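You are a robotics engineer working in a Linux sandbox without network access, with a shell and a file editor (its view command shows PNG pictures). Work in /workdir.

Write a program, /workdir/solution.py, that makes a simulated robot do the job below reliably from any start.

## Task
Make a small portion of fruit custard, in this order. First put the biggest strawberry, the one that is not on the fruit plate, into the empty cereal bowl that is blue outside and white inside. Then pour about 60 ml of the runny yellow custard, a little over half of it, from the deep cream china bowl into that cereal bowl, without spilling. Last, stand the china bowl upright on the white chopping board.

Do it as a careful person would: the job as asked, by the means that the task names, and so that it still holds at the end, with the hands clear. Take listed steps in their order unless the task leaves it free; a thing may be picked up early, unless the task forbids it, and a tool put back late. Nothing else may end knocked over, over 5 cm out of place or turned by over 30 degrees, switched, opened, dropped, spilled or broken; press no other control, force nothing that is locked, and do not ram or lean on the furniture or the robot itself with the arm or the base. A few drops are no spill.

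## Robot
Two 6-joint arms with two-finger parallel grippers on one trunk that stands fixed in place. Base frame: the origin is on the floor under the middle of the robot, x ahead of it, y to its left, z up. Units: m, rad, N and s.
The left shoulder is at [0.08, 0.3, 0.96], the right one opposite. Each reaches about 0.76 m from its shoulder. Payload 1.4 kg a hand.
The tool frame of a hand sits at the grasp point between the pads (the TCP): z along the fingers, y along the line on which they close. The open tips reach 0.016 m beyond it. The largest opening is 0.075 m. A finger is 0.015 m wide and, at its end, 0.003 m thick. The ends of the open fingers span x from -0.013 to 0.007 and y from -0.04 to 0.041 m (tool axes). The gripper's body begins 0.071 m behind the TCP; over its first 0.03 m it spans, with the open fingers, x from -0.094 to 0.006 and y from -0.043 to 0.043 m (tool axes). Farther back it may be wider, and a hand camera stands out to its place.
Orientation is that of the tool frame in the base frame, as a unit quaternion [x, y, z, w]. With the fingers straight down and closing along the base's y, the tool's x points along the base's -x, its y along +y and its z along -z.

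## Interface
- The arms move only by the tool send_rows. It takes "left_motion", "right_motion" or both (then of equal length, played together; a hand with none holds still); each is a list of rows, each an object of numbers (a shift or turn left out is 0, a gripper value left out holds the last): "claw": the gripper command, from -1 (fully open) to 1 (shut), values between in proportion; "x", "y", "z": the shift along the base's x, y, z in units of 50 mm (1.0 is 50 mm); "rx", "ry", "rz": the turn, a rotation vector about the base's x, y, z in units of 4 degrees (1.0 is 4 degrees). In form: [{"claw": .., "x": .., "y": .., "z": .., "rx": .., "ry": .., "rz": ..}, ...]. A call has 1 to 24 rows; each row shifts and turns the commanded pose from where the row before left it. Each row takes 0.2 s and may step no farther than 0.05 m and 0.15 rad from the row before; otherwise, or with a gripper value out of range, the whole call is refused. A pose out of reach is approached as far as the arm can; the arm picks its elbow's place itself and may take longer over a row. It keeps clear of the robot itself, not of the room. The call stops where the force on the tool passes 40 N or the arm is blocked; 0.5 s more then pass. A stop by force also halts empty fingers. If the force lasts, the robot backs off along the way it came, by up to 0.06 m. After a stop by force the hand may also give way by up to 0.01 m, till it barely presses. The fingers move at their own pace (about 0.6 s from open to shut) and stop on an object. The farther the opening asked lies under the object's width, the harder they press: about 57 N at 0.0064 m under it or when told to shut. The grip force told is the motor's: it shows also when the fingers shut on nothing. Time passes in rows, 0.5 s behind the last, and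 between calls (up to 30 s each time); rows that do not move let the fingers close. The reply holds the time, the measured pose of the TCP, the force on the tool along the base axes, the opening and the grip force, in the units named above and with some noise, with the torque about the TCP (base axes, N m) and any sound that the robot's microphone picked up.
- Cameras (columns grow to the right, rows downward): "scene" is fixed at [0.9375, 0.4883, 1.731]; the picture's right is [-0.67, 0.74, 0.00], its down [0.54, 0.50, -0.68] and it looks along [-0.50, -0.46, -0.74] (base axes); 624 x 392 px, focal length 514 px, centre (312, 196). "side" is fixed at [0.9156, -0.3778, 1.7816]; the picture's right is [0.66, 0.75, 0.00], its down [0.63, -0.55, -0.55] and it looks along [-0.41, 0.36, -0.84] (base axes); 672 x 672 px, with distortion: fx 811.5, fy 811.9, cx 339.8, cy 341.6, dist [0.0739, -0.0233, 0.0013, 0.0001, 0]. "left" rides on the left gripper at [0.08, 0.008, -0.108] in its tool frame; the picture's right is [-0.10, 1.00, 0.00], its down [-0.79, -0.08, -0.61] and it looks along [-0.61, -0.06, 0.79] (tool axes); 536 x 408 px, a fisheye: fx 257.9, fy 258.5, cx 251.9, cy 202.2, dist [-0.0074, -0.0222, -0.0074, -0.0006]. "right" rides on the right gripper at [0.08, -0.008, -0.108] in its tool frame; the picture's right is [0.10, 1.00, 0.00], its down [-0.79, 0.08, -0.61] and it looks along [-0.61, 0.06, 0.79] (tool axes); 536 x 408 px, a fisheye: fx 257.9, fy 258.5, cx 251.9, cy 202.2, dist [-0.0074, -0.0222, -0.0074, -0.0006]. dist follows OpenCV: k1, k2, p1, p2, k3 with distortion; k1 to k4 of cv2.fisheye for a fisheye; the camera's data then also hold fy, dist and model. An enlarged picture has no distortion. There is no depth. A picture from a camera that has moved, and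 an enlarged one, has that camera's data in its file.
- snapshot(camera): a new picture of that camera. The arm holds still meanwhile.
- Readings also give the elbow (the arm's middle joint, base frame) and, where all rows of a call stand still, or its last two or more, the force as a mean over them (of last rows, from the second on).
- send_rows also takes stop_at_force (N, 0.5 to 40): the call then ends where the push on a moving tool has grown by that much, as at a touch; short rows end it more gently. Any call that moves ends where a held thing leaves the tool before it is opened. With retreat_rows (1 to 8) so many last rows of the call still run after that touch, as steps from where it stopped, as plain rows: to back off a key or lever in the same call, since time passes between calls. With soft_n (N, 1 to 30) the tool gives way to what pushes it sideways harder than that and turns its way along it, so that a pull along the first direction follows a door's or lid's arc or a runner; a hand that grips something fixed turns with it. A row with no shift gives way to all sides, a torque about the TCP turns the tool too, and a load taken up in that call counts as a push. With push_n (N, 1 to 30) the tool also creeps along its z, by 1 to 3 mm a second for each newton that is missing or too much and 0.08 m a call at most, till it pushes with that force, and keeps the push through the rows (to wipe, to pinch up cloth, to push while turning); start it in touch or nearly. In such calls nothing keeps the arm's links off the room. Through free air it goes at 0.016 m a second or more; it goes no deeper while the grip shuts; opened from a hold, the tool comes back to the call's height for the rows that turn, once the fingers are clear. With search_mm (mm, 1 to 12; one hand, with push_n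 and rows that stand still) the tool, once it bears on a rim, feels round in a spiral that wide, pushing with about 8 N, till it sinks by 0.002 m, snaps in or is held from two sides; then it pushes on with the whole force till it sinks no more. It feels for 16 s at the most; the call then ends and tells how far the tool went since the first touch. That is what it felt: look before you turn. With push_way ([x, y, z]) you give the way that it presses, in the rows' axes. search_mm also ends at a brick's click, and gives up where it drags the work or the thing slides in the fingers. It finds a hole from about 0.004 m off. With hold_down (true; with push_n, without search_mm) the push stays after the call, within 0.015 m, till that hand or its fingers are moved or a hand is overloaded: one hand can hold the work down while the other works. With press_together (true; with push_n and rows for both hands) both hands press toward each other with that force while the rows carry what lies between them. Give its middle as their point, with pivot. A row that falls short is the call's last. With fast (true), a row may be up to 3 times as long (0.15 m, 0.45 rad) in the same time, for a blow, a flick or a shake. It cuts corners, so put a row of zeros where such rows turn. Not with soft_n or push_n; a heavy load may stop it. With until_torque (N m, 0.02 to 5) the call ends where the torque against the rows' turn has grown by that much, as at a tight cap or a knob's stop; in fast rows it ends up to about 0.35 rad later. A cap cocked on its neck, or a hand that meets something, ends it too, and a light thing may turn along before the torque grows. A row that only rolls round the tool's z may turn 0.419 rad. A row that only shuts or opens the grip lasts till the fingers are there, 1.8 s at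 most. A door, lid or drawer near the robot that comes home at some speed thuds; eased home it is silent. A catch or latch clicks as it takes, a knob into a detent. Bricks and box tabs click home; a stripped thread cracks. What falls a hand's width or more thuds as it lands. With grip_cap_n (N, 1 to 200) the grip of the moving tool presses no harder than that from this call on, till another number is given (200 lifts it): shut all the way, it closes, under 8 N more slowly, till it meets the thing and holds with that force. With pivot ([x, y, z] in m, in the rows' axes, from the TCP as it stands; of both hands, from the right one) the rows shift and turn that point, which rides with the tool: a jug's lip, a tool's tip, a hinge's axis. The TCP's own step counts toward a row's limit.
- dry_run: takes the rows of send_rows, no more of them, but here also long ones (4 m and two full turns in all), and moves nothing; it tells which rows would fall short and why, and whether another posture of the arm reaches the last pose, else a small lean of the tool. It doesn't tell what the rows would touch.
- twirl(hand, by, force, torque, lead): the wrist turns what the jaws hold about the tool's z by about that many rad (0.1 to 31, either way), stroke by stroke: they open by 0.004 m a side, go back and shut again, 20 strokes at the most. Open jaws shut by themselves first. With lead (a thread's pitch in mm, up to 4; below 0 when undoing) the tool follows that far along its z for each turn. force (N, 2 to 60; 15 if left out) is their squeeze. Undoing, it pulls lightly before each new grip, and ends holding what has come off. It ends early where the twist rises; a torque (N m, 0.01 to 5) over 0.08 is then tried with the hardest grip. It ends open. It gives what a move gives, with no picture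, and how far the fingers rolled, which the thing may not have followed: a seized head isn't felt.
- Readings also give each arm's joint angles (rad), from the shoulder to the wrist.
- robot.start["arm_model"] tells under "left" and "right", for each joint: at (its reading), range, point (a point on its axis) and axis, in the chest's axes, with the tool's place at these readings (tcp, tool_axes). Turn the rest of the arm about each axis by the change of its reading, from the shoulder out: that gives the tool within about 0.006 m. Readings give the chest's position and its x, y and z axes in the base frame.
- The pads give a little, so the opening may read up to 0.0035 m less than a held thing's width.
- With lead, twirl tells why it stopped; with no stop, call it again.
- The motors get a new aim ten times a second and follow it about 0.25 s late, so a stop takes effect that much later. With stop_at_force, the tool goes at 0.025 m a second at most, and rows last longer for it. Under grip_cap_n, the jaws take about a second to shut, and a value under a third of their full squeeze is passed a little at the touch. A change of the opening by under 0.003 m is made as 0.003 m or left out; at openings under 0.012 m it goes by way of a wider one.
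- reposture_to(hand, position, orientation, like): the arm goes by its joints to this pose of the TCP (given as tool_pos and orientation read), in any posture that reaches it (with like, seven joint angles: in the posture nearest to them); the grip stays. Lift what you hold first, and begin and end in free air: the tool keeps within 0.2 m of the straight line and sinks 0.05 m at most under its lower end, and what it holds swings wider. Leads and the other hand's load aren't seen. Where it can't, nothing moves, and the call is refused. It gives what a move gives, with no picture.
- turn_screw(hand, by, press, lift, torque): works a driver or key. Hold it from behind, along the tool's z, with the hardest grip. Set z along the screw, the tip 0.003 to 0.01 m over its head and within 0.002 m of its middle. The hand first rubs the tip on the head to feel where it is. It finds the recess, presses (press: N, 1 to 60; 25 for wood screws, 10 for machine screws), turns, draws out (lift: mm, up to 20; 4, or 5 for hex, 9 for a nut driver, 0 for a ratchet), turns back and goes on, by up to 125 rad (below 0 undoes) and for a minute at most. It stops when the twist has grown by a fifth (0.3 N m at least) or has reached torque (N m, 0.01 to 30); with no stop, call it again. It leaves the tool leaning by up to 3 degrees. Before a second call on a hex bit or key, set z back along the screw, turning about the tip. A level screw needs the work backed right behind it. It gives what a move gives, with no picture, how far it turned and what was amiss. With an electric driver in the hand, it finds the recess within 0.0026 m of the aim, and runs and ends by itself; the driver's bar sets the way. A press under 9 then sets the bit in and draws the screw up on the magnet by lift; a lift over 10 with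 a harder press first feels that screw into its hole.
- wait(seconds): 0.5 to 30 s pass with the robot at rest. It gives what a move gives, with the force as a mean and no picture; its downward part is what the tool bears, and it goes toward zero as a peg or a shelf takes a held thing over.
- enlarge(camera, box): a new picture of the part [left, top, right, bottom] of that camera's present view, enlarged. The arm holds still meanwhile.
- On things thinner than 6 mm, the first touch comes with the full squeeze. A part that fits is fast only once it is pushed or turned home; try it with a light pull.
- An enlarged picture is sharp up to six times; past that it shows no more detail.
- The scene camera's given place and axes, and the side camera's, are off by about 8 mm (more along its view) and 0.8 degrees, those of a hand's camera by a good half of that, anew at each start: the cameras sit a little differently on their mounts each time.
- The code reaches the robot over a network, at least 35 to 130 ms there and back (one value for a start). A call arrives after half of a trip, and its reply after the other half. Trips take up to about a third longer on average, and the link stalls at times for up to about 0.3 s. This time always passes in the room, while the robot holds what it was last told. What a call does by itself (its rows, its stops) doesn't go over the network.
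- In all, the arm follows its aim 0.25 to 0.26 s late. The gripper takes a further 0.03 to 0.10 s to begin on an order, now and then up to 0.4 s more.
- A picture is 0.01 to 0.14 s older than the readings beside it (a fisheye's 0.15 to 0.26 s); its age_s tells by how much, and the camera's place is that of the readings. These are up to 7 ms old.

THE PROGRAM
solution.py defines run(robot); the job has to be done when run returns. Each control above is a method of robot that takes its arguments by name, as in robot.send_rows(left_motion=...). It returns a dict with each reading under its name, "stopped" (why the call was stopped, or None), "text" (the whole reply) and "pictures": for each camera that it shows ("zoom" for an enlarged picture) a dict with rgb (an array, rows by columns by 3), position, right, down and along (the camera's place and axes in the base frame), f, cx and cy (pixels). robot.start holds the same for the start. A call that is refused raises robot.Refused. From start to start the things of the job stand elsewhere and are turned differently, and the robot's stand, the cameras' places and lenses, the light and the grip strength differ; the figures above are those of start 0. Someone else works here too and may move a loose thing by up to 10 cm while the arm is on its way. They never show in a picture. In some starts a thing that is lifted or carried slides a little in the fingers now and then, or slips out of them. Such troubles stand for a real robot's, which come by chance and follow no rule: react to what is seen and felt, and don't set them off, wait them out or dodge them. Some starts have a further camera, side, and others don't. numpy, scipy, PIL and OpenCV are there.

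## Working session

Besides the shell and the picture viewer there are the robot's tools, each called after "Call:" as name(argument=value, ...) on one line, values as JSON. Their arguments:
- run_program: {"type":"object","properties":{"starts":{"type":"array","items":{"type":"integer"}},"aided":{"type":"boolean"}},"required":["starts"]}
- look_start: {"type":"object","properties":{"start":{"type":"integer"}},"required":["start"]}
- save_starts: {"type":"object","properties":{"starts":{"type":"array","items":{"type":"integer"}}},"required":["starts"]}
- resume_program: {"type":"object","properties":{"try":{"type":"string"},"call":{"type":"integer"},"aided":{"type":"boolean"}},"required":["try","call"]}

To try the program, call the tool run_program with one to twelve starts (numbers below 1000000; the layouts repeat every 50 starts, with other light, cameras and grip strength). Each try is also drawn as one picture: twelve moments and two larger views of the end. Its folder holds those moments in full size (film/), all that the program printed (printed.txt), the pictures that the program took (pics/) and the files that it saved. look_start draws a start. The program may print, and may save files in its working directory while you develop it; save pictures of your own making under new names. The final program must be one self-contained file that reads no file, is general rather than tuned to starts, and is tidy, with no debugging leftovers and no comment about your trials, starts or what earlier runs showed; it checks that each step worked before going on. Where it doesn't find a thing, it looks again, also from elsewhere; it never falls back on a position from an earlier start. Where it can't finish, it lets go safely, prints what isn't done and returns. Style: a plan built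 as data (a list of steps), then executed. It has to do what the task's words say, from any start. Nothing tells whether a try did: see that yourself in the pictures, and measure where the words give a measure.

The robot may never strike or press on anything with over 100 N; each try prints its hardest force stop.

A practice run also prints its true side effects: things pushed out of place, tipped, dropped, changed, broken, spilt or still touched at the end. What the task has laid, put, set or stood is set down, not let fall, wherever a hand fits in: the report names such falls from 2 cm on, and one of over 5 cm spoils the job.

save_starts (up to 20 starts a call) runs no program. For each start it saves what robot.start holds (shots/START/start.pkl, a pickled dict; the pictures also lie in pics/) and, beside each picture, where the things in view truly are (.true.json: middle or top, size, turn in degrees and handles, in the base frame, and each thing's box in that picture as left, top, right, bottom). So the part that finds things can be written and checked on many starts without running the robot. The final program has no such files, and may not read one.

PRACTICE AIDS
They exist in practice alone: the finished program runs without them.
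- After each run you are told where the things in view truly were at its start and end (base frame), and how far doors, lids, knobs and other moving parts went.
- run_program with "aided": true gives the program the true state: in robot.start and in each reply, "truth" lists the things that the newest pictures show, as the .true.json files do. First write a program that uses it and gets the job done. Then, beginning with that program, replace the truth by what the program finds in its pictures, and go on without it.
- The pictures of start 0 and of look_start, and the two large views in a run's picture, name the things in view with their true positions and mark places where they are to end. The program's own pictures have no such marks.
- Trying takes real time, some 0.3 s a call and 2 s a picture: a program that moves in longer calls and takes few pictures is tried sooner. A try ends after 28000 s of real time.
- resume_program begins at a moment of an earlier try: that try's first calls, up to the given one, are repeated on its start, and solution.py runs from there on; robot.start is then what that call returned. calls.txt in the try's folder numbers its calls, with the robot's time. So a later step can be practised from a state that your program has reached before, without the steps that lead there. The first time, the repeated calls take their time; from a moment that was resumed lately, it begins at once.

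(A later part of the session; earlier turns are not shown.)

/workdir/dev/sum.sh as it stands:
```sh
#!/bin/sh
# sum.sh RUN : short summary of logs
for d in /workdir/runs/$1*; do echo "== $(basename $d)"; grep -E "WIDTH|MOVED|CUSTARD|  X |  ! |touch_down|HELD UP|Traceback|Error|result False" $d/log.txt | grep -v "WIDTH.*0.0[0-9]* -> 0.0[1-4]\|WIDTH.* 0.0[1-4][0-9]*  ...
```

```bash
cd /workdir && sed -n '118,170p' runs/072_start23902/log.txt | cut -c1-700; sed -n '85,125p' runs/072_start23902/calls.txt | cut -c1-200; ls runs/072_start23902 runs/072_start23902/film
```

```text
 106.8   X come_down Trouble('the right arm was stopped: stopped in row 2 (right hand): the force on the tool passed its limit at 40 N (the readings are from after the stop); the commanded pose is now the measured one')
 107.7    ! call 90 stopped in row 3 (right hand): the force on the tool passed its limit at 40 N (the readings are from after the stop); the commanded pose is now the measured one ['right hand out of reach, approached as far as the arm can: row 2 (row 2: the arm is stretched; short by 0.018 m and 0.0 rad)', 'stops so far: 2, the hardest at 40 N', 'stopped in row 3 (right hand): the force on the tool passed its limit at 40 N (the readings are from after the stop); the commanded pose is now the measured one']
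 110.8    ! call 92 stopped in row 2 (right hand): the force on the tool passed its limit at 40 N (the readings are from after the stop); the commanded pose is now the measured one ['right hand out of reach, approached as far as the arm can: row 1 (row 1: the arm is stretched; short by 0.006 m and 0.0 rad)', 'stops so far: 3, the hardest at 40 N', 'stopped in row 2 (right hand): the force on the tool passed its limit at 40 N (the readings are from after the stop); the commanded pose is now the measured one']
 113.6    ! call 94 None ['stops so far: 3, the hardest at 40 N']
 113.6   swing (calls 94-94) left at [368.0 300.7 1031.0] dq [-0.  0. -0. -0.  0. -0.]
 113.6   before open [746.9 -96.7 941.9] w 0.0372   
 114.3    ! call 95 None ['stops so far: 3, the hardest at 40 N']
 114.3     rim_grip_pose [749.3 -98.0 958.0] pitch 65 roll 16 rel [-13.3 -68.7 -10.0]
 115.3    ! call 96 stopped in row 2 (right hand): the force on the tool passed its limit at 40 N (the readings are from after the stop); the commanded pose is now the measured one ['right hand out of reach, approached as far as the arm can: row 1 (row 1: the arm is stretched; short by 0.005 m and 0.0 rad)', 'stops so far: 4, the hardest at 40 N', 'stopped in row 2 (right hand): the force on the tool passed its limit at 40 N (the readings are from after the stop); the commanded pose is now the measured one']
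 118.7    ! call 98 stopped in row 3 (right hand): the force on the tool passed its limit at 40 N (the readings are from after the stop); the commanded pose is now the measured one ['right hand out of reach, approached as far as the arm can: row 2 (row 2: the arm is stretched; short by 0.018 m and 0.0 rad)', 'stops so far: 5, the hardest at 40 N', 'stopped in row 3 (right hand): the force on the tool passed its limit at 40 N (the readings are from after the stop); the commanded pose is now the measured one']
 121.9    ! call 100 stopped in row 3 (right hand): the force on the tool passed its limit at 40 N (the readings are from after the stop); the commanded pose is now the measured one ['right hand out of reach, approached as far as the arm can: row 2 (row 2: the arm is stretched; short by 0.02 m and 0.0 rad)', 'stops so far: 6, the hardest at 40 N', 'stopped in row 3 (right hand): the force on the tool passed its limit at 40 N (the readings are from after the stop); the commanded pose is now the measured one']
 124.0    ! call 102 None ['stops so far: 7, the hardest at 40 N']
 124.0   swing (calls 102-102) left at [368.0 300.1 1031.1] dq [ 0.  0. -0.  0.  0. -0.]
 124.0   before open [736.2 -102.5 938.7] w 0.0372   
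 124.8    ! call 103 None ['stops so far: 7, the hardest at 40 N']
 124.8     rim_grip_pose [749.3 -98.0 958.0] pitch 65 roll 16 rel [-13.3 -68.7 -10.0]
 126.1    ! call 104 stopped in row 2 (right hand): the force on the tool passed its limit at 40 N (the readings are from after the stop); the commanded pose is now the measured one ['right hand out of reach, approached as far as the arm can: row 1 (row 1: the arm is stretched; short by 0.007 m and 0.0 rad)', 'stops so far: 8, the hardest at 40 N', 'stopped in row 2 (right hand): the force on the tool passed its limit at 40 N (the readings are from after the stop); the commanded pose is now the measured one']
 129.1    ! call 106 None ['right hand out of reach, approached as far as the arm can: row 2 (row 2: the arm is stretched; short by 0.019 m and 0.0 rad)', 'stops so far: 8, the hardest at 40 N']
 129.8    ! call 107 stopped in row 1 (right hand): the force on the tool passed its limit at 40 N (the readings are from after the stop); the commanded pose is now the measured one ['stops so far: 9, the hardest at 40 N', 'stopped in row 1 (right hand): the force on the tool passed its limit at 40 N (the readings are from after the stop); the commanded pose is now the measured one']
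 131.8   X swing Trouble('the right arm was stopped: stopped in row 1 (right hand): the force on the tool passed its limit at 40 N (the readings are from after the stop); the commanded pose is now the measured one')
 132.6    ! call 109 stopped in row 2 (right hand): the force on the tool passed its limit at 40 N (the readings are from after the stop); the commanded pose is now the measured one ['right hand out of reach, approached as far as the arm can: row 1 (row 1: the arm is stretched; short by 0.01 m and 0.0 rad)', 'stops so far: 10, the hardest at 40 N', 'stopped in row 2 (right hand): the force on the tool passed its limit at 40 N (the readings are from after the stop); the commanded pose is now the measured one']
 135.5    ! call 111 None ['stops so far: 10, the hardest at 40 N']
 135.5   swing (calls 111-111) left at [368.0 300.2 1031.1] dq [ 0.  0. -0.  0.  0. -0.]
 135.5   before open [726.0 -104.2 935.5] w 0.0372   
 136.2    ! call 112 None ['stops so far: 10, the hardest at 40 N']
 136.2     rim_grip_pose [749.3 -98.0 958.0] pitch 65 roll 16 rel [-13.3 -68.7 -10.0]
 137.2    ! call 113 stopped in row 2 (right hand): the force on the tool passed its limit at 40 N (the readings are from after the stop); the commanded pose is now the measured one ['right hand out of reach, approached as far as the arm can: row 2 (row 2: the arm is stretched; short by 0.02 m and 0.0 rad)', 'stops so far: 11, the hardest at 40 N', 'stopped in row 2 (right hand): the force on the tool passed its limit at 40 N (the readings are from after the stop); the commanded pose is now the measured one']
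 140.2    ! call 115 stopped in row 2 (right hand): the force on the tool passed its limit at 40 N (the readings are from after the stop); the commanded pose is now the measured one ['right hand out of reach, approached as far as the arm can: row 1 (row 1: the arm is stretched; short by 0.006 m and 0.0 rad)', 'stops so far: 12, the hardest at 40 N', 'stopped in row 2 (right hand): the force on the tool passed its limit at 40 N (the readings are from after the stop); the commanded pose is now the measured one']
 143.2    ! call 117 stopped in row 3 (right hand): the force on the tool passed its limit at 40 N (the readings are from after the stop); the commanded pose is now the measured one ['right hand out of reach, approached as far as the arm can: row 2 (row 2: the arm is stretched; short by 0.019 m and 0.0 rad)', 'stops so far: 13, the hardest at 40 N', 'stopped in row 3 (right hand): the force on the tool passed its limit at 40 N (the readings are from after the stop); the commanded pose is now the measured one']
 145.3 STEP result False
 145.3 STEP clear the hands call 118
 146.6    ! call 119 stopped in row 2 (right hand): the force on the tool passed its limit at 40 N (the readings are from after the stop); the commanded pose is now the measured one ['right hand out of reach, approached as far as the arm can: row 1 (row 1: the arm is stretched; short by 0.006 m and 0.0 rad)', 'stops so far: 14, the hardest at 40 N', 'stopped in row 2 (right hand): the force on the tool passed its limit at 40 N (the readings are from after the stop); the commanded pose is now the measured one']
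 149.6    ! call 121 None ['right hand out of reach, approached as far as the arm can: row 2 (row 2: the arm is stretched; short by 0.019 m and 0.0 rad)', 'stops so far: 14, the hardest at 40 N']
 152.8    ! call 122 None ['stops so far: 14, the hardest at 40 N']
 152.8   swing (calls 122-122) right at [379.2 -298.2 1038.8] dq [-0.01  0.01 -0.14  0.06 -0.03  0.01]
 153.5    ! call 123 None ['stops so far: 14, the hardest at 40 N']
 153.5   swing (calls 123-123) left at [368.0 300.3 1031.1] dq [ 0.  0. -0.  0.  0. -0.]
 153.5 STEP result True
 153.5 cpu 23
85 98.9 s snapshot
86 101.0 s send_rows
87 103.3 s send_rows
88 104.7 s send_rows
89 106.8 s wait
90 107.7 s send_rows
91 109.8 s wait
92 110.8 s send_rows
93 112.8 s wait
94 113.6 s send_rows
95 114.3 s send_rows
96 115.3 s send_rows
97 117.4 s wait
98 118.7 s send_rows
99 120.8 s wait
100 121.9 s send_rows
101 123.2 s wait
102 124.0 s send_rows
103 124.8 s send_rows
104 126.1 s send_rows
105 128.2 s wait
106 129.1 s send_rows
107 129.8 s send_rows
108 131.8 s wait
109 132.6 s send_rows
110 134.7 s wait
111 135.5 s send_rows
112 136.2 s send_rows
113 137.2 s send_rows
114 139.3 s wait
115 140.2 s send_rows
116 142.2 s wait
117 143.2 s send_rows
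118 145.3 s wait
119 146.6 s send_rows
120 148.6 s wait
121 149.6 s send_rows
122 152.8 s send_rows
123 153.5 s send_rows
runs/072_start23902:
calls.txt
film
film.png
log.txt
pics
printed.txt
rec.pkl
solution.py

runs/072_start23902/film:
00_0s.png
01_12s.png
02_21s.png
03_39s.png
04_49s.png
05_60s.png
06_70s.png
07_83s.png
08_95s.png
09_111s.png
10_132s.png
11_154s.png
```

```bash
cd /workdir && cat dev/t88.py | head -40; python3 dev/t88.py 2>&1 | tail -40; ls -d runs/*23902*
```

```text
import glob,re,numpy as np,collections
ev=collections.defaultdict(list); cnt=collections.Counter()
for f in sorted(glob.glob('runs/0[2-9]*/log.txt')):
    L=open(f).read().split('\n'); st=int(re.search(r'start(\d+)',f)[1])
    if not any('STEP find' in l for l in L): continue
    cnt[st%50]+=1
    def track(name,stop):
        P=[]
        for l in L:
            if stop and re.search(stop,l): break
            m=re.search(name+r' \d+_(scene|side|right) \[([-\d.]+) ([-\d.]+)',l)
            if m: P.append(np.array([float(m[2]),float(m[3])]))
        return P
    for name,stop,lim in (('find_berry',r'shut .*right.*width 0.0[23]',42),('find_china',r'shut .*right at \[[-\d.]+ [-\d.]+ 9[23]\d\.\d\] width 0.00',45),('find_board',None,45)):
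        P=track(name,stop)
        if len(P)>1 and np.linalg.norm(P[-1]-P[0])>lim: ev[st%50].append('%s %s %s'%(f[5:-8],name[5:],(P[-1]-P[0]).round()))
for k in sorted(ev): print(k,cnt[k],ev[k])
print(sum(cnt.values()))
9 7 ['027_start2409 board [104.   0.]', '042_start695509 board [-8. 48.]']
11 9 ['072_start981961 berry [-41. -19.]']
20 4 ['021_start20 china [ 33. -44.]']
24 6 ['022_start224 china [372. 182.]']
188
runs/058_start23902
runs/063_start23902
runs/065_start23902
runs/068_start23902
runs/069_start23902
runs/072_start23902
```

```bash
cd /workdir && sh dev/sum.sh 072_start671326 160; sh dev/sum.sh 072_start981961 160;  sh dev/sum.sh 072_start70000 160; grep -E "shut |before open|berry_grip_pose|find_berry .*right" runs/072_start981961/log.txt | cut -c1-150 | head -40
```

```text
== 072_start671326
 114.4 WIDTH call 83 send_rows 0.0076 -> 0.0 [0.5622, -0.2262, 1.0389]
 114.4 ! call 83 stopped in row 7 (right hand): the held thing left the tool; the commanded pose is now the measured one ['stopped in row 7 (right hand): the he
 116.5 X settle Trouble('the right arm was stopped: stopped in row 7 (right hand): the held thing left the tool; the commanded pose is now the measured one')
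 156.0 gauge CUSTARD 96.9 POURED 0.0
 187.0 gauge CUSTARD 48.4 POURED 48.5
 219.8 gauge CUSTARD 38.2 POURED 58.7
 239.6 touch_down z-h 18 18 10 0 -2 -2 -2
 253.9 WIDTH call 204 send_rows 0.0366 -> 0.0 [0.3672, 0.3015, 1.029]
 287.6 touch_down z-h 18 14 9 4 3 2 3
== 072_start981961
 238.9 gauge CUSTARD 109.7 POURED 0.0
 269.5 gauge CUSTARD 61.6 POURED 48.2
 301.7 gauge CUSTARD 50.8 POURED 59.0
 321.3 touch_down z-h 17 8 3 2 2 2
== 072_start70000
 92.3 WIDTH call 68 send_rows 0.0071 -> 0.0067 [0.6638, -0.1762, 1.0228]
 93.1 WIDTH call 69 send_rows 0.0067 -> 0.0064 [0.6628, -0.1764, 1.0215]
 95.1 WIDTH call 73 send_rows 0.0064 -> 0.0055 [0.6527, -0.1817, 1.0283]
 105.2 gauge CUSTARD 104.1 POURED 0.0
 153.3 touch_down z-h 22 18 15 12 7 3 -3 -7 -7 -7 -7
 178.1 WIDTH call 145 send_rows 0.0067 -> 0.0064 [0.534, -0.3727, 0.9365]
 197.9 gauge CUSTARD 44.8 POURED 59.3
 207.6 WIDTH call 170 send_rows 0.0064 -> 0.006 [0.5221, -0.0094, 1.0225]
 210.7 WIDTH call 172 send_rows 0.006 -> 0.0053 [0.5365, 0.0023, 0.9973]
 222.5 touch_down z-h 19 20 16 11 7 4 3 2 2
 233.9 WIDTH call 188 send_rows 0.0352 -> 0.0 [0.2749, 0.3034, 1.0286]
 253.5 WIDTH call 205 send_rows 0.0069 -> 0.0094 [0.5763, 0.1155, 0.9661]
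 254.5 WIDTH call 206 send_rows 0.0094 -> 0.0051 [0.5763, 0.1153, 0.9656]
 260.5 touch_down z-h 18 18 16 15 12 10 10 11
 292.2 WIDTH call 237 send_rows 0.0067 -> 0.0085 [0.5838, 0.1109, 0.957]
 293.3 WIDTH call 238 send_rows 0.0085 -> 0.006 [0.5828, 0.1116, 0.9551]
 299.3 touch_down z-h 8 6 4 4 3 4 3 3
 336.5 WIDTH call 273 send_rows 0.0067 -> 0.0062 [0.5579, 0.1188, 1.0376]
 351.2 touch_down z-h 19 13 8 4 2 2 2
   7.7   before open [370.0 302.0 1027.4] w 0.0750   
  24.7   shut (calls 22-22) left at [715.5 88.2 959.4] width 0.0051 force 51.0
  28.4   before open [682.5 73.8 959.9] w 0.0051   
  37.9   before open [366.7 -297.8 1029.3] w 0.0750   
  39.8     berry_grip_pose [459.8 8.0 921.5] pitch 30 roll 0 rel [-1.6 -1.2 3.5]
  43.4      find_berry 036_right [448.9 3.9 915.2] tilt 0.0 sup 1.00
  43.4     berry_grip_pose [447.3 2.7 921.5] pitch 30 roll 0 rel [-1.6 -1.2 3.5]
  47.2      find_berry 040_right [455.2 0.2 915.9] tilt 0.0 sup 1.00
  47.2     berry_grip_pose [453.6 -1.1 921.5] pitch 30 roll 0 rel [-1.6 -1.2 3.5]
  58.4   shut (calls 46-46) right at [452.8 0.5 917.6] width 0.0573 force 1.1
  58.4   before open [452.8 0.5 917.6] w 0.0573   
  65.3   shut (calls 48-48) right at [452.4 0.9 917.7] width 0.0543 force 1.4
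  65.3   before open [452.4 0.9 917.7] w 0.0543   
  76.8   shut (calls 55-55) left at [369.4 302.9 1035.6] width 0.0000 force 10.3
  89.0   before open [294.5 -495.7 1034.7] w 0.0750   
  89.8     berry_grip_pose [453.7 -1.2 921.5] pitch 30 roll 0 rel [-1.6 -1.2 3.5]
  95.3      find_berry 067_right [453.0 4.6 917.1] tilt 0.0 sup 1.00
  95.3     berry_grip_pose [451.4 3.3 921.5] pitch 30 roll 0 rel [-1.6 -1.2 3.5]
 100.5      find_berry 073_right [456.6 3.1 918.2] tilt 0.0 sup 1.00
 100.5     berry_grip_pose [455.0 1.9 921.5] pitch 30 roll 0 rel [-1.6 -1.2 3.5]
 112.6   shut (calls 80-80) right at [450.4 8.6 919.9] width 0.0396 force 0.1
 112.6   before open [450.4 8.6 919.9] w 0.0396   
 119.5   shut (calls 82-82) right at [452.4 6.9 919.0] width 0.0508 force 0.8
 119.5   before open [452.4 6.9 919.0] w 0.0508   
 126.3   shut (calls 84-84) right at [451.0 7.3 919.3] width 0.0444 force 0.3
 126.3   before open [451.0 7.3 919.3] w 0.0444   
 133.2   shut (calls 86-86) right at [453.7 5.6 918.7] width 0.0566 force 1.3
 133.2   before open [453.7 5.6 918.7] w 0.0566   
 142.1   shut (calls 92-92) left at [297.9 496.3 1014.7] width 0.0000 force 10.5
 154.5   before open [296.6 -495.1 1036.3] w 0.0745   
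 155.3     berry_grip_pose [447.3 11.7 921.5] pitch 30 roll 0 rel [-1.6 -1.3 3.5]
 161.0      find_berry 104_right [446.2 16.2 917.5] tilt 0.0 sup 1.00
 161.0     berry_grip_pose [444.7 15.0 921.5] pitch 30 roll 0 rel [-1.5 -1.3 3.5]
 163.8      find_berry 107_right [447.4 14.0 918.1] tilt 0.0 sup 1.00
 163.8     berry_grip_pose [445.9 12.7 921.5] pitch 30 roll 0 rel [-1.6 -1.3 3.5]
 173.6   shut (calls 114-114) right at [445.5 11.7 920.0] width 0.0361 force 2.8
 187.4   before open [702.7 4.7 958.1] w 0.0361   
 197.2   shut (calls 134-134) left at [300.2 498.1 1014.1] width 0.0000 force 10.3
 202.5   before open [365.9 -297.7 1035.2] w 0.0499   
 215.9   shut (calls 151-151) right at [604.6 -263.9 935.8] width 0.0071 force 50.9
```

```bash
cd /workdir && grep -vE "find_(cereal|china|board) .*scene" runs/072_start981961/log.txt | sed -n '22,120p' | cut -c1-190
```

```text
  18.7   level_by (calls 18-17) left lean [-0.3  1.2 -0.2] shift [0.0 0.0 -8.9]
  18.7     rim_grip_pose [716.0 90.7 958.0] pitch 61 roll -16 rel [-6.3 69.7 -10.0]
  21.0   settle (calls 19-20) left to [686.7 100.1 1014.0] miss [0.2 -0.9 -1.1] [0.2 0.2 0.2] elbow 0.83
  23.2   come_down (calls 21-21) miss [-2.1 -1.5 1.4]
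  24.7    WIDTH call 22 send_rows 0.038 -> 0.0051 [0.7155, 0.0882, 0.9683]
  24.7   shut (calls 22-22) left at [715.5 88.2 959.4] width 0.0051 force 51.0
  28.4   before open [682.5 73.8 959.9] w 0.0051   
  29.4    WIDTH call 25 send_rows 0.0051 -> 0.035 [0.6771, 0.0677, 0.9645]
  32.9   settle (calls 26-27) left to [661.8 81.3 999.9] miss [-2.2 0.5 -7.2] [ 0.3  1.  -0.1] elbow 1.12
  36.8   swing (calls 29-29) left at [370.8 302.6 1036.1] dq [-0.01  0.   -0.06  0.03 -0.    0.01]
  37.9   swing (calls 31-31) right at [366.7 -297.8 1029.3] dq [-0.  0. -0.  0. -0. -0.]
  37.9      find_berry 032_scene [461.0 8.5 917.3] tilt 0.0 sup 1.00
  37.9   before open [366.7 -297.8 1029.3] w 0.0750   
  39.8     berry_grip_pose [459.8 8.0 921.5] pitch 30 roll 0 rel [-1.6 -1.2 3.5]
  42.7   swing (calls 34-34) right at [456.1 3.2 1010.4] dq [-0.   -0.04  0.06 -0.02  0.    0.01]
  43.4   settle (calls 35-35) right to [459.8 8.0 1006.5] miss [2.4 1.5 0.1] [ 0.4 -0.2 -0.4] elbow 0.89
  43.4      find_berry 036_right [448.9 3.9 915.2] tilt 0.0 sup 1.00
  43.4   level_by (calls 37-36) right lean [0. 0. 0.] shift [0.0 0.0 2.8]
  43.4      find_berry 037_scene [460.7 8.6 917.2] tilt 0.0 sup 1.00
  43.4     berry_grip_pose [447.3 2.7 921.5] pitch 30 roll 0 rel [-1.6 -1.2 3.5]
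  47.2   settle (calls 38-39) right to [447.3 2.7 961.5] miss [-1.0 0.2 0.8] [-0.  -0.2  0.2] elbow 1.26
  47.2      find_berry 040_right [455.2 0.2 915.9] tilt 0.0 sup 1.00
  47.2   level_by (calls 41-40) right lean [0. 0. 0.] shift [0.0 0.0 4.9]
  47.2      find_berry 041_scene [448.4 3.1 917.1] tilt 0.0 sup 1.00
  47.2     berry_grip_pose [453.6 -1.1 921.5] pitch 30 roll 0 rel [-1.6 -1.2 3.5]
  50.0   settle (calls 42-43) right to [453.6 -1.1 961.5] miss [0.9 -0.0 2.6] [ 0.1 -0.6  0.2] elbow 1.24
  52.5   come_down (calls 44-45) miss [0.2 -0.2 -1.5]
  58.4   shut (calls 46-46) right at [452.8 0.5 917.6] width 0.0573 force 1.1
  58.4   before open [452.8 0.5 917.6] w 0.0573   
  65.3   shut (calls 48-48) right at [452.4 0.9 917.7] width 0.0543 force 1.4
  65.3   before open [452.4 0.9 917.7] w 0.0543   
  69.4   settle (calls 50-51) right to [434.9 -12.5 957.7] miss [0.6 -1.5 -0.4] [-0.4 -0.2 -0.1] elbow 1.40
  73.8   swing (calls 54-54) right at [370.7 -297.8 1040.9] dq [ 0.    0.01 -0.03  0.01  0.    0.  ]
  76.8   shut (calls 55-55) left at [369.4 302.9 1035.6] width 0.0000 force 10.3
  80.9   swing (calls 56-56) left at [649.3 111.3 1117.3] dq [-0.   -0.05  0.07 -0.03  0.01 -0.  ]
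  80.9      find_cereal 057_left [688.6 5.3 973.5] tilt 3.5 sup 1.00
  80.9   level_by (calls 58-57) left lean [-3.1  0.5 -2.3] shift [0.0 0.0 -10.4]
  80.9      fit_cereal 058_left [681.0 6.6 964.4] tilt 0.8 sup 0.99
  80.9      berry_in 058_left False
  81.8   swing (calls 59-59) right at [363.6 -297.9 1034.5] dq [ 0.   -0.    0.    0.01  0.    0.  ]
  81.8      find_berry 060_scene None
  87.0   swing (calls 61-61) left at [299.4 496.5 1014.9] dq [ 0.01  0.01  0.   -0.01  0.    0.02]
  89.0   swing (calls 62-62) right at [294.5 -495.7 1034.7] dq [-0.   -0.01  0.01 -0.   -0.    0.  ]
  89.0      find_berry 063_scene [454.8 -0.7 917.2] tilt 0.0 sup 1.00
  89.0   before open [294.5 -495.7 1034.7] w 0.0750   
  89.8     berry_grip_pose [453.7 -1.2 921.5] pitch 30 roll 0 rel [-1.6 -1.2 3.5]
  94.6   swing (calls 65-65) right at [451.4 -3.1 1011.7] dq [-0.   -0.02  0.    0.01 -0.01 -0.  ]
  95.3   settle (calls 66-66) right to [453.7 -1.2 1006.5] miss [0.4 -0.4 2.8] [ 0.1 -0.5 -0.1] elbow 1.03
  95.3      find_berry 067_right [453.0 4.6 917.1] tilt 0.0 sup 1.00
  95.3   level_by (calls 68-67) right lean [0. 0. 0.] shift [0.0 0.0 5.8]
  95.3      find_berry 068_scene [454.9 -0.6 917.2] tilt 0.0 sup 1.00
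  95.3     berry_grip_pose [451.4 3.3 921.5] pitch 30 roll 0 rel [-1.6 -1.2 3.5]
 100.5   settle (calls 69-72) right to [451.4 3.3 961.5] miss [-0.6 -0.5 -1.0] [-0.   0.1  0.1] elbow 1.24 trail [3.4 2.8 -0.4] [-0.1 0.1 -9.2] [-0.6 -0.3 -5.1]
 100.5      find_berry 073_right [456.6 3.1 918.2] tilt 0.0 sup 1.00
 100.5   level_by (calls 74-73) right lean [0. 0. 0.] shift [0.0 0.0 5.6]
 100.5      find_berry 074_scene [452.6 3.8 917.3] tilt 0.0 sup 1.00
 100.5     berry_grip_pose [455.0 1.9 921.5] pitch 30 roll 0 rel [-1.6 -1.2 3.5]
 104.9   settle (calls 75-78) right to [455.0 1.9 961.5] miss [0.2 0.3 2.3] [ 0.2 -0.1 -0. ] elbow 1.22 trail [-0.3 1.4 5.0] [0.7 1.2 5.0] [-1.3 -0.9 3.5]
 106.6   come_down (calls 79-79) miss [0.9 1.3 0.9]
 112.6   shut (calls 80-80) right at [450.4 8.6 919.9] width 0.0396 force 0.1
 112.6   before open [450.4 8.6 919.9] w 0.0396   
 119.5   shut (calls 82-82) right at [452.4 6.9 919.0] width 0.0508 force 0.8
 119.5   before open [452.4 6.9 919.0] w 0.0508   
 126.3   shut (calls 84-84) right at [451.0 7.3 919.3] width 0.0444 force 0.3
 126.3   before open [451.0 7.3 919.3] w 0.0444   
 133.2   shut (calls 86-86) right at [453.7 5.6 918.7] width 0.0566 force 1.3
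 133.2   before open [453.7 5.6 918.7] w 0.0566   
 137.3   settle (calls 88-89) right to [436.3 -7.9 958.7] miss [-0.3 -2.8 -3.6] [-0.6  0.7 -0.2] elbow 1.36
 141.0   swing (calls 91-91) right at [368.0 -297.2 1041.7] dq [ 0.01 -0.   -0.02  0.01  0.01  0.  ]
 142.1   shut (calls 92-92) left at [297.9 496.3 1014.7] width 0.0000 force 10.5
 146.4   swing (calls 93-93) left at [634.5 100.7 1134.6] dq [ 0.   -0.03  0.02  0.02  0.02 -0.01]
 146.4      find_cereal 094_left [680.1 3.3 968.8] tilt 0.6 sup 0.98
 146.4   level_by (calls 95-94) left lean [-3.2  0.1 -1.7] shift [0.0 0.0 -10.5]
 146.4      fit_cereal 095_left [682.4 4.6 964.3] tilt 0.9 sup 0.94
 146.4      berry_in 095_left False
 147.3   swing (calls 96-96) right at [364.3 -297.6 1035.4] dq [-0.   -0.01  0.01  0.   -0.    0.  ]
 147.3      find_berry 097_scene None
 152.6   swing (calls 98-98) left at [302.0 498.1 1014.6] dq [ 0.01  0.02 -0.01 -0.01 -0.    0.02]
 154.5   swing (calls 99-99) right at [296.6 -495.1 1036.3] dq [ 0.   -0.    0.   -0.    0.    0.01]
 154.5      find_berry 100_scene [448.3 12.2 917.2] tilt 0.0 sup 1.00
 154.5   before open [296.6 -495.1 1036.3] w 0.0745   
 155.3     berry_grip_pose [447.3 11.7 921.5] pitch 30 roll 0 rel [-1.6 -1.3 3.5]
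 160.3   swing (calls 102-102) right at [444.2 8.8 1008.0] dq [-0.   -0.02  0.03 -0.01 -0.01 -0.  ]
 161.0   settle (calls 103-103) right to [447.3 11.7 1006.5] miss [1.4 -0.5 0.8] [ 0.1 -0.3  0. ] elbow 1.01
 161.0      find_berry 104_right [446.2 16.2 917.5] tilt 0.0 sup 1.00
 161.0   level_by (calls 105-104) right lean [0. 0. 0.] shift [0.0 0.0 6.1]
 161.0      find_berry 105_scene [448.3 12.2 917.2] tilt 0.0 sup 1.00
 161.0     berry_grip_pose [444.7 15.0 921.5] pitch 30 roll 0 rel [-1.5 -1.3 3.5]
 163.8   settle (calls 106-106) right to [444.7 15.0 961.5] miss [3.0 1.0 -2.3] [-0.4  0.2 -0. ] elbow 1.20
 163.8      find_berry 107_right [447.4 14.0 918.1] tilt 0.0 sup 1.00
 163.8   level_by (calls 108-107) right lean [0. 0. 0.] shift [0.0 0.0 6.0]
 163.8      find_berry 108_scene [445.6 15.5 917.1] tilt 0.0 sup 1.00
 163.8     berry_grip_pose [445.9 12.7 921.5] pitch 30 roll 0 rel [-1.6 -1.3 3.5]
 166.7   settle (calls 109-110) right to [445.9 12.7 961.5] miss [0.0 0.4 0.9] [0.1 0.  0.2] elbow 1.23
 169.9   come_down (calls 111-113) miss [-0.4 -0.0 -0.4]
 173.6   shut (calls 114-114) right at [445.5 11.7 920.0] width 0.0361 force 2.8
 175.8     berry_release_pose [693.1 4.8 948.7] pitch 62 roll 0 rel [11.2 5.4 -19.3]
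 178.1   swing (calls 116-116) right at [649.0 -15.8 1033.0] dq [ 0.    0.01 -0.03  0.04  0.    0.01]
 180.6   settle (calls 117-119) right to [651.3 -15.4 1033.0] miss [1.3 0.5 0.1] [-0.1  0.   0. ] elbow 0.79 trail [2.0 1.0 5.0] [-0.0 0.3 -14.6]
```

```bash
cd /workdir && cat src/b_vision.py
```

```text
# ---------------------------------------------------------------- pictures

class View:
    """A picture with its camera and the colour measures that the finders use."""

    def __init__(self, picture):
        self.position = np.array(picture["position"], float)
        axes = np.column_stack([picture["right"], picture["down"], picture["along"]])
        self.axes = Rotation.from_matrix(axes).as_matrix()
        self.focal = np.array([picture["f"], picture.get("fy", picture["f"])])
        self.centre = np.array([picture["cx"], picture["cy"]]) - 0.5
        self.model, self.dist = picture.get("model"), picture.get("dist")
        self.size = np.array(picture["rgb"].shape[1::-1])
        rgb = cv2.GaussianBlur(picture["rgb"].astype(np.float32), (0, 0), 0.8)
        red, green, blue = np.moveaxis(rgb, -1, 0)
        self.log = np.log(rgb + 10)
        self.light = np.log(red + 10)
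        self.yellow = (np.minimum(red, green) - blue) / ((red + green) / 2 + 10)
        self.red = (red - np.maximum(green, blue)) / (red + 10)
        self.blue = (blue - np.maximum(red, 0.7 * green)) / (blue + 10)

    def turn_about(self, point, turn):
        self.position = point + turn @ (self.position - point)
        self.axes = turn @ self.axes

    def project(self, points):
        local = (np.asarray(points, float) - self.position) @ self.axes
        across, ahead = local[..., :2], local[..., 2:]
        k = self.dist
        if self.model == "fisheye":
            angle = np.arctan2(np.linalg.norm(across, axis=-1, keepdims=True), ahead)
            s = np.minimum(angle ** 2, 1.7)
            plane = unit(across) * angle * (1 + s * (k[0] + s * (k[1] + s * (k[2] + s * k[3]))))
            plane = np.where(angle > 1.1, 10.0, plane)
        else:
            plane = across / np.maximum(ahead, 1e-3)
            if self.model:
                s = np.minimum(np.sum(plane ** 2, axis=-1, keepdims=True), 1)
                plane = plane * (1 + s * (k[0] + s * (k[1] + s * k[4])))
        return plane * self.focal + self.centre

    def shows(self, points, margin=2):
        pixels = self.project(points)
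        return np.all((pixels >= margin) & (pixels < self.size - margin), axis=-1)

    @staticmethod
    def read(channel, pixels):
        """The channel at an array of pixels; not a number outside the picture."""
        table = np.clip(pixels.reshape(-1, pixels.shape[-2], 2), -99, 9999).astype(np.float32)
        values = cv2.remap(channel, table[..., 0], table[..., 1], cv2.INTER_LINEAR,
                           borderMode=cv2.BORDER_CONSTANT, borderValue=(np.nan,) * 4)
        return values.reshape(pixels.shape[:-1] + channel.shape[2:])


CELL = 0.004
WORK_AREA = np.stack(np.meshgrid(np.arange(0.20, 0.92, CELL), np.arange(-0.70, 0.70, CELL), [0.0],
                                 indexing="ij"), axis=-1)[:, :, 0]
SHOULDERS = np.array([[0.08, 0.3, 0.96], [0.08, -0.3, 0.96]])
FROM_SHOULDER = np.min([flat_distance(WORK_AREA, s) for s in SHOULDERS], axis=0)


def masked_mean(values, kernel, least=0.5):
    """Mean of a top-down map under a kernel; not a number where too little of it is in view."""
    kernel = kernel.astype(np.float32) / kernel.sum()
    seen = np.isfinite(values).astype(np.float32)
    total, share = (cv2.filter2D(m, -1, kernel, borderType=cv2.BORDER_CONSTANT)
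                    for m in (np.nan_to_num(values), seen))
    return np.where(share > least, total / np.maximum(share, 1e-3), np.nan)


def ring_mean(values, inner, outer):
    steps = np.arange(-int(outer / CELL) - 1, int(outer / CELL) + 2) * CELL
    distance = np.hypot(*np.meshgrid(steps, steps))
    return masked_mean(values, (distance >= inner) & (distance <= outer))


def best_spots(view, score_at, height, allowed, count):
    """The best-scoring separate places on a top-down map of the picture at that height."""
    scores = score_at(view.project(WORK_AREA + UP * height))
    scores = np.where(allowed & np.isfinite(scores), scores, 0)
    spots = []
    while len(spots) < count and scores.max() > 0:
        spots.append(WORK_AREA[np.unravel_index(scores.argmax(), scores.shape)] + UP * height)
        scores[flat_distance(WORK_AREA, spots[-1]) < 0.05] = 0
    return spots


def find_edges(view, channel, points, next_points, middle, reach):
    """For points on an outline: the nearest strong edge in the picture, its normal and its strength."""
    pixels = view.project(points)
    along = unit(view.project(next_points) - pixels)
    normals = np.column_stack([along[:, 1], -along[:, 0]])
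    normals *= np.sign(np.sum((pixels - view.project(middle)) * normals, axis=1, keepdims=True))
    steps = np.arange(-np.ceil(reach) - 1, np.ceil(reach) + 1.1, 0.5)
    profile = view.read(channel, pixels[:, None] + steps[:, None] * normals[:, None])
    drop = np.nan_to_num(profile[:, :-4] - profile[:, 4:])
    if drop.ndim == 3:
        drop = np.linalg.norm(drop * [0.7, 0.7, 0.4], axis=-1)
    steps = steps[2:-2]
    peak = np.clip((drop * np.exp(-0.5 * (steps / steps[-1]) ** 2)).argmax(axis=1), 1, len(steps) - 2)
    before, top, after = (drop[np.arange(len(drop)), peak + k] for k in (-1, 0, 1))
    shift = steps[peak] + 0.25 * np.clip((before - after) / np.minimum(before - 2 * top + after, -1e-6), -2, 2)
    return pixels + shift[:, None] * normals, normals, top


def fit_outline(view, shape, outlines, start, reaches, tilt_doubt):
    """Move a bowl's model until its outlines lie on edges in the picture.

    outlines(eye) gives (channel, points, next points) in the bowl's frame for a camera at eye.
    The tilt is bounded, since a rim looks the same when it is tilted over to the other side of the camera.
    """
    upright = turn_onto(UP, start.axis)
    x, limits = np.concatenate([start.place, [0, 0]]), np.array([np.inf] * 3 + [0.4] * 2)

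    def frame(x):
        return upright @ rot([x[3], x[4], 0])

    for reach in reaches:
        rim, axes = x[:3], frame(x)
        scale = np.ptp(view.project(rim + circle(16) * shape.radius @ axes.T), axis=0).max() / (2 * shape.radius)
        if not view.shows(rim, -50) or scale > 1e4:
            return Seen(start.place, start.axis, 0.0)
        parts = [(points, *find_edges(view, channel, rim + points @ axes.T, rim + onward @ axes.T,
                                      rim + points.mean(axis=0) @ axes.T, max(reach * scale, 2.5)))
                 for channel, points, onward in outlines((view.position - rim) @ axes) if len(points) > 5]
        model, found, normals, strength = (np.concatenate(column) for column in zip(*parts))
        weight = np.clip(strength / 0.15, 0, 1)

        def misses(x):
            return np.sum((view.project(x[:3] + model @ frame(x).T) - found) * normals, axis=1)

        softness = max(0.6, reach * scale / 6)
        x = least_squares(
            lambda x: np.concatenate([softness * np.arctan(misses(x) / softness) * weight, x[3:] / tilt_doubt]),
            x, x_scale=[0.01, 0.01, 0.01, 0.1, 0.1], bounds=(-limits, limits), max_nfev=20).x
    confirmed = (np.abs(misses(x)) < max(1.0, 0.0007 * scale)) & (strength > 0.05)
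    return Seen(x[:3], frame(x)[:, 2], confirmed.mean())


def rim_crossing(eye, points):
    """How far from a bowl's axis the lines of sight to points pass the plane of its rim."""
    return np.linalg.norm(points[..., :2] + (eye - points)[..., :2]
                          * (-points[..., 2:] / (eye[2] - points[..., 2:])), axis=-1)


def silhouette(shape, eye):
    """Points along the outline that a bowl shows to a camera at eye, and points just after them."""
    sight = (shape.skin - eye) @ turn_onto(UP, unit(-eye))
    flat = sight[:, :2] / sight[:, 2:]
    hull = cv2.convexHull(flat.astype(np.float32), returnPoints=False)[:, 0]
    hull = np.append(hull, hull[0])
    length = np.concatenate([[0], np.cumsum(np.linalg.norm(np.diff(flat[hull], axis=0), axis=1))])
    marks = np.linspace(0, length[-1], 120, endpoint=False)
    return [np.column_stack([np.interp(m, length, c) for c in shape.skin[hull].T])
            for m in (marks, marks + length[-1] / 500)]


def fit_cereal(view, start, reaches):
    """Fit the cereal bowl by its white rim; seen from the side, by the near part of that and by its silhouette."""
    rim = circle(120) * CEREAL.outside[0, 0] - UP * 0.0004

    def outlines(eye):
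        if angle_between(eye, UP) < 60 * DEG:
            return [(view.light, rim, np.roll(rim, -1, axis=0))]
        points, onward = silhouette(CEREAL, eye)
        near = unit(rim) @ unit(at_height(eye, 0)) > 0.2
        far = (points[:, 2] >= -0.004) & (points @ at_height(eye, 0) < 0)
        flanks = (-0.047 < points[:, 2]) & (points[:, 2] < -0.004)
        return [(view.light, rim[near], np.roll(rim, -1, axis=0)[near]), (view.log, points[far], onward[far]),
                (view.blue, points[flanks], onward[flanks])]

    return fit_outline(view, CEREAL, outlines, start, reaches, tilt_doubt=0.15)


def fit_china(view, start, reaches, millilitres):
    """Fit the china bowl by its silhouette and by the part of its rim that has custard behind it."""
    level = CHINA.level_of(millilitres)
    lip = circle(120) * CHINA.inside[0, 0] + UP * CHINA.inside[0, 1]

    def outlines(eye):
        behind = lip + (lip - eye) * (level - lip[0, 2]) / min(lip[0, 2] - eye[2], -1e-4)
        edged = flat_distance(behind, 0) < CHINA.inner_radius(level) - 0.005
        return [(view.log, *silhouette(CHINA, eye)), (view.yellow, lip[edged], np.roll(lip, -1, axis=0)[edged])]

    return fit_outline(view, CHINA, outlines, start, reaches, tilt_doubt=0.1)


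def custard_in(view, shape, bowl, up):
    """Millilitres under the level line at which a bowl's inner wall turns yellow; None without such a line."""
    axes = turn_onto(UP, bowl.axis)
    wall = circle(120) * shape.inner_radius(shape.levels)[:, None, None] + UP * shape.levels[:, None, None]
    in_sight = rim_crossing((view.position - bowl.place) @ axes, wall) < shape.inside[0, 0] - 0.003
    yellow = np.where(in_sight, view.read(view.yellow, view.project(bowl.place + wall @ axes.T)), np.nan)
    height = wall @ (up @ axes)
    step = np.clip(yellow[:-12] - yellow[12:], -0.3, 0.3)
    usable = np.isfinite(step) & (height[12:] - height[:-12] > 0.0005)
    borders = np.arange(-0.07, 0, 0.0002)
    total, count = (np.histogram(height[6:-6][usable], borders, weights=w)[0] for w in (step[usable], None))
    line = total / np.maximum(count, 50)
    if line.max() < 0.04:
        return None
    weight = np.maximum(line - 0.6 * line.max(), 0) * (np.abs(np.arange(len(line)) - line.argmax()) <= 6)
    return shape.millilitres(np.average(borders[1:] - 0.0001, weights=weight), angle_between(bowl.axis, up))


def search_area(near, limit):
    return FROM_SHOULDER < limit if near is None else flat_distance(WORK_AREA, near) < 0.15


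def upright_bowls(view, score, fit, reaches, height, sunk, near, limit):
    """Bowls fitted where one is expected, else at the best spots for a score that looks that far sunk under the rim.

    The expected place is also tried with the short reaches alone, which clutter behind the bowl cannot lead astray.
    """
    def plausible(bowl):
        in_place = (bowl.support > 0.66 and flat_distance(SHOULDERS, bowl.place).min() < limit if near is None
                    else bowl.support > 0.55 and flat_distance(bowl.place, near) < 0.18)
        return in_place and angle_between(bowl.axis, UP) < 20 * DEG and abs(bowl.place[2] - height) < 0.08

    bowls = [] if near is None else [fit(Seen(near, UP, 0), reaches[first:]) for first in (0, 2)]
    if all(bowl.support < 0.7 for bowl in filter(plausible, bowls)):
        bowls += [fit(Seen(spot + UP * sunk, UP, 0), reaches) for z in height - sunk + np.array([-0.015, 0, 0.015])
                  for spot in best_spots(view, score, z, search_area(near, limit), 4 if near is None else 2)]
    return sorted(filter(plausible, bowls), key=lambda bowl: -bowl.support)


def blue_share(view, shape, bowl):
    """How much of a bowl's outside looks blue; not a number where too little of it is in sight."""
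    points = bowl.place + shape.skin
    in_sight = (rim_crossing(view.position - bowl.place, shape.skin) > shape.radius + 0.002) & view.shows(points)
    blue = view.read(view.blue, view.project(points))[in_sight]
    return np.mean(blue > 0.15) if len(blue) > 20 else np.nan


def find_cereal(view, near=None):
    """The bowl that is white inside and blue outside."""
    def score(pixels):
        light, blue = view.read(view.light, pixels), np.clip(view.read(view.blue, pixels) - 0.1, 0, 0.3)
        paler = np.minimum(ring_mean(light, 0.058, 0.071), ring_mean(light, 0, 0.058) + 0.3)
        bluer = ring_mean(blue, 0.075, 0.092) - 2 * ring_mean(blue, 0, 0.072)
        return paler - ring_mean(light, 0.078, 0.092) + 12 * bluer

    def blue_outside(bowl):
        share = blue_share(view, CEREAL, bowl)
        return bowl.support > 0.7 if np.isnan(share) else share > 0.25

    bowls = upright_bowls(view, score, partial(fit_cereal, view), (0.016, 0.010, 0.005, 0.003, 0.002),
                          CEREAL_Z, 0, near, limit=0.84)
    return next(filter(blue_outside, bowls), None)


def find_china(view, near=None, millilitres=FILLING_ML):
    """The cream bowl with custard in it. Where it is expected, the custard may be hidden or glare."""
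    def score(pixels):
        yellow = np.clip(view.read(view.yellow, pixels), 0, 0.6)
        pool = sum(ring_mean(yellow, 0, radius) for radius in (0.02, 0.032, 0.044)) / 3
        return pool - 0.5 * np.maximum(ring_mean(yellow, 0.060, 0.076), 0.2)

    def is_china(bowl):
        if blue_share(view, CHINA, bowl) > 0.45:
            return False
        pool = bowl.place + circle(40) * np.linspace(0, 0.04, 9)[:, None, None]
        return (np.mean(view.read(view.yellow, view.project(pool)) > 0.3) > 0.12
                or near is not None and np.linalg.norm(bowl.place - near) < 0.035 and bowl.support > 0.65)

    bowls = upright_bowls(view, score, partial(fit_china, view, millilitres=millilitres),
                          (0.010, 0.007, 0.004, 0.002, 0.0015),
                          CHINA_Z if near is None else near[2], -CHINA.level_of(millilitres) / 2, near, limit=0.70)
    return next(filter(is_china, bowls), None)


def berry_in(view, cereal):
    inside = cereal.place + circle(40) * np.linspace(0.005, 0.045, 9)[:, None, None] + UP * (CEREAL.floor + 0.025)
    return np.mean(view.read(view.red, view.project(inside)) > 0.35) > 0.03


def red_blob(view, spot):
    """Direction and apparent radius (rad) of the red patch that the camera sees at spot."""
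    sight = spot - view.position
    steps = np.linspace(-1, 1, 121) * 2.6 * BERRY_RADIUS / np.linalg.norm(sight)
    frame = turn_onto(UP, unit(sight))
    rays = np.stack(np.meshgrid(steps, steps, [1.0]), axis=-1)[:, :, 0] @ frame.T
    red = np.nan_to_num(view.read(view.red, view.project(view.position + rays)))
    redness = red / max(np.percentile(red[45:76, 45:76], 85), 0.45)
    core = cv2.morphologyEx((redness > 0.62).astype(np.uint8), cv2.MORPH_OPEN, np.ones((5, 5), np.uint8))
    contours = cv2.findContours(core, cv2.RETR_EXTERNAL, cv2.CHAIN_APPROX_NONE)[0]
    if not contours:
        return None
    # The outline also takes in the thin red edge that the leaves cut off from the core.
    middle, radius = cv2.minEnclosingCircle(max(contours, key=cv2.contourArea))
    points = cv2.findNonZero((redness > 0.54).astype(np.uint8))
    moments = cv2.moments(cv2.convexHull(points[np.linalg.norm(points[:, 0] - middle, axis=1) < 1.15 * radius]))
    x, y = (np.interp(moments[m] / moments["m00"], np.arange(121), steps) for m in ("m10", "m01"))
    return unit(frame @ [x, y, 1]), np.sqrt(moments["m00"] / np.pi) * (steps[1] - steps[0])


def find_berry(view, near=None):
    """The strawberry that lies by itself on the counter; its distance follows from its height and size."""
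    def score(pixels):
        red = np.clip((view.read(view.red, pixels) - 0.3) / 0.2, 0, 1)
        return ring_mean(red, 0, 0.016) - 4 * ring_mean(red, 0.040, 0.075) - 0.3

    for spot in best_spots(view, score, BERRY_Z, search_area(near, 0.70), 3):
        blob = red_blob(view, spot)
        if blob is None:
            continue
        ray, radius = blob
        by_size, by_height = BERRY_RADIUS / np.sin(radius), (BERRY_Z - view.position[2]) / ray[2]
        if 0.7 < by_size / by_height < 1.4:
            weights = [(0.04 * by_size) ** -2, (0.005 / ray[2]) ** -2]
            return Seen(view.position + ray * np.average([by_size, by_height], weights=weights), UP, 1.0)
    return None


def find_board(view, near=None):
    """The chopping board: an even, pale rectangle of its size, with nothing of the kind around it.

    A poor likeness, as of a board that is half hidden, counts only where the board is expected.
    """
    pixels = view.project(WORK_AREA + UP * BOARD_Z)
    light, tinted = view.read(view.log[..., 1].copy(), pixels), np.abs(view.read(view.yellow, pixels))
    rough = np.minimum(np.abs(light - cv2.medianBlur(np.nan_to_num(light), 5)), 0.06)
    pale = np.clip(light - np.nanpercentile(light, 50) - 0.2, -0.3, 0.5) - 8 * rough - np.maximum(tinted - 0.15, 0)
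    pale = np.nan_to_num(pale).astype(np.float32)
    x, y = np.meshgrid(*[np.arange(-52, 53) * CELL] * 2, indexing="ij")
    yaws = np.arange(0, 180, 3) * DEG

    def likeness(yaw):
        beyond = np.maximum(np.abs(x * np.cos(yaw) + y * np.sin(yaw)) - BOARD_SIZE[0] / 2,
                            np.abs(y * np.cos(yaw) - x * np.sin(yaw)) - BOARD_SIZE[1] / 2)
        inside, border, around, farther = (band / np.float32(band.sum()) for band in (
            (low <= beyond) & (beyond < high) for low, high in ((-1, 0), (-0.015, 0), (0, 0.015), (0.005, 0.02))))
        return (cv2.filter2D(pale, -1, inside + border - around, borderType=cv2.BORDER_CONSTANT)
                - 4.7 * cv2.filter2D(np.clip(pale, 0, 0.3), -1, farther, borderType=cv2.BORDER_CONSTANT))

    scores, least = np.array([likeness(yaw) for yaw in yaws]) * search_area(near, 0.72), 0.5
    if near is not None and scores.max() < least:
        scores, least = scores * (flat_distance(WORK_AREA, near) < 0.02), 0.1
    turn, row, column = np.unravel_index(scores.argmax(), scores.shape)
    board = Seen(WORK_AREA[row, column] + UP * BOARD_Z, heading(yaws[turn]), scores.max())
    return board if board.support > least else None


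def fingertip_pixel(view, guess, outward, slant):
    """The tip of a dark finger that rises from the picture's lower edge, searched around guess."""
    pixels = np.stack(np.meshgrid(*[np.arange(-25, 25.1, 0.5)] * 2), axis=-1) + guess
    share = np.linspace(0, 1, 8)[:, None]
    edges = [(np.zeros((4, 2)), [0, -1]),
             ([-3 * outward, 4] + share * [30 * slant, 30], [-outward, 0]),
             ([2 * outward, 1] + share * [18 * outward + 26 * slant, 25], [0.8 * outward, -0.6])]
    light = view.log.mean(axis=-1)
    contrast = sum(np.clip(view.read(light, pixels + point + 2 * np.array(normal))
                           - view.read(light, pixels + point - 2 * np.array(normal)), -1, 0.5)
                   for points, normal in edges for point in points)
    return pixels[np.unravel_index(np.nanargmax(contrast), contrast.shape)]


def camera_offset(view, position, axes):
    """How far a hand camera sits from its stated place (tool axes), told by the open fingertips."""
    tips = position + np.array([[0.0064, -0.039, 0.0153], [0.0064, 0.039, 0.0153]]) @ axes.T
    slant = -axes[:, 0] @ view.axes[:, 0]
    seen = [fingertip_pixel(view, guess, outward, slant) for guess, outward in zip(view.project(tips), (-1, 1))]
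    fit = least_squares(lambda shift: np.append(view.project(tips - axes @ shift) - seen, shift / 0.005),
                        np.zeros(3), x_scale=0.001)
    return fit.x if np.abs(fit.fun).max() < 3.5 else np.zeros(3)
```

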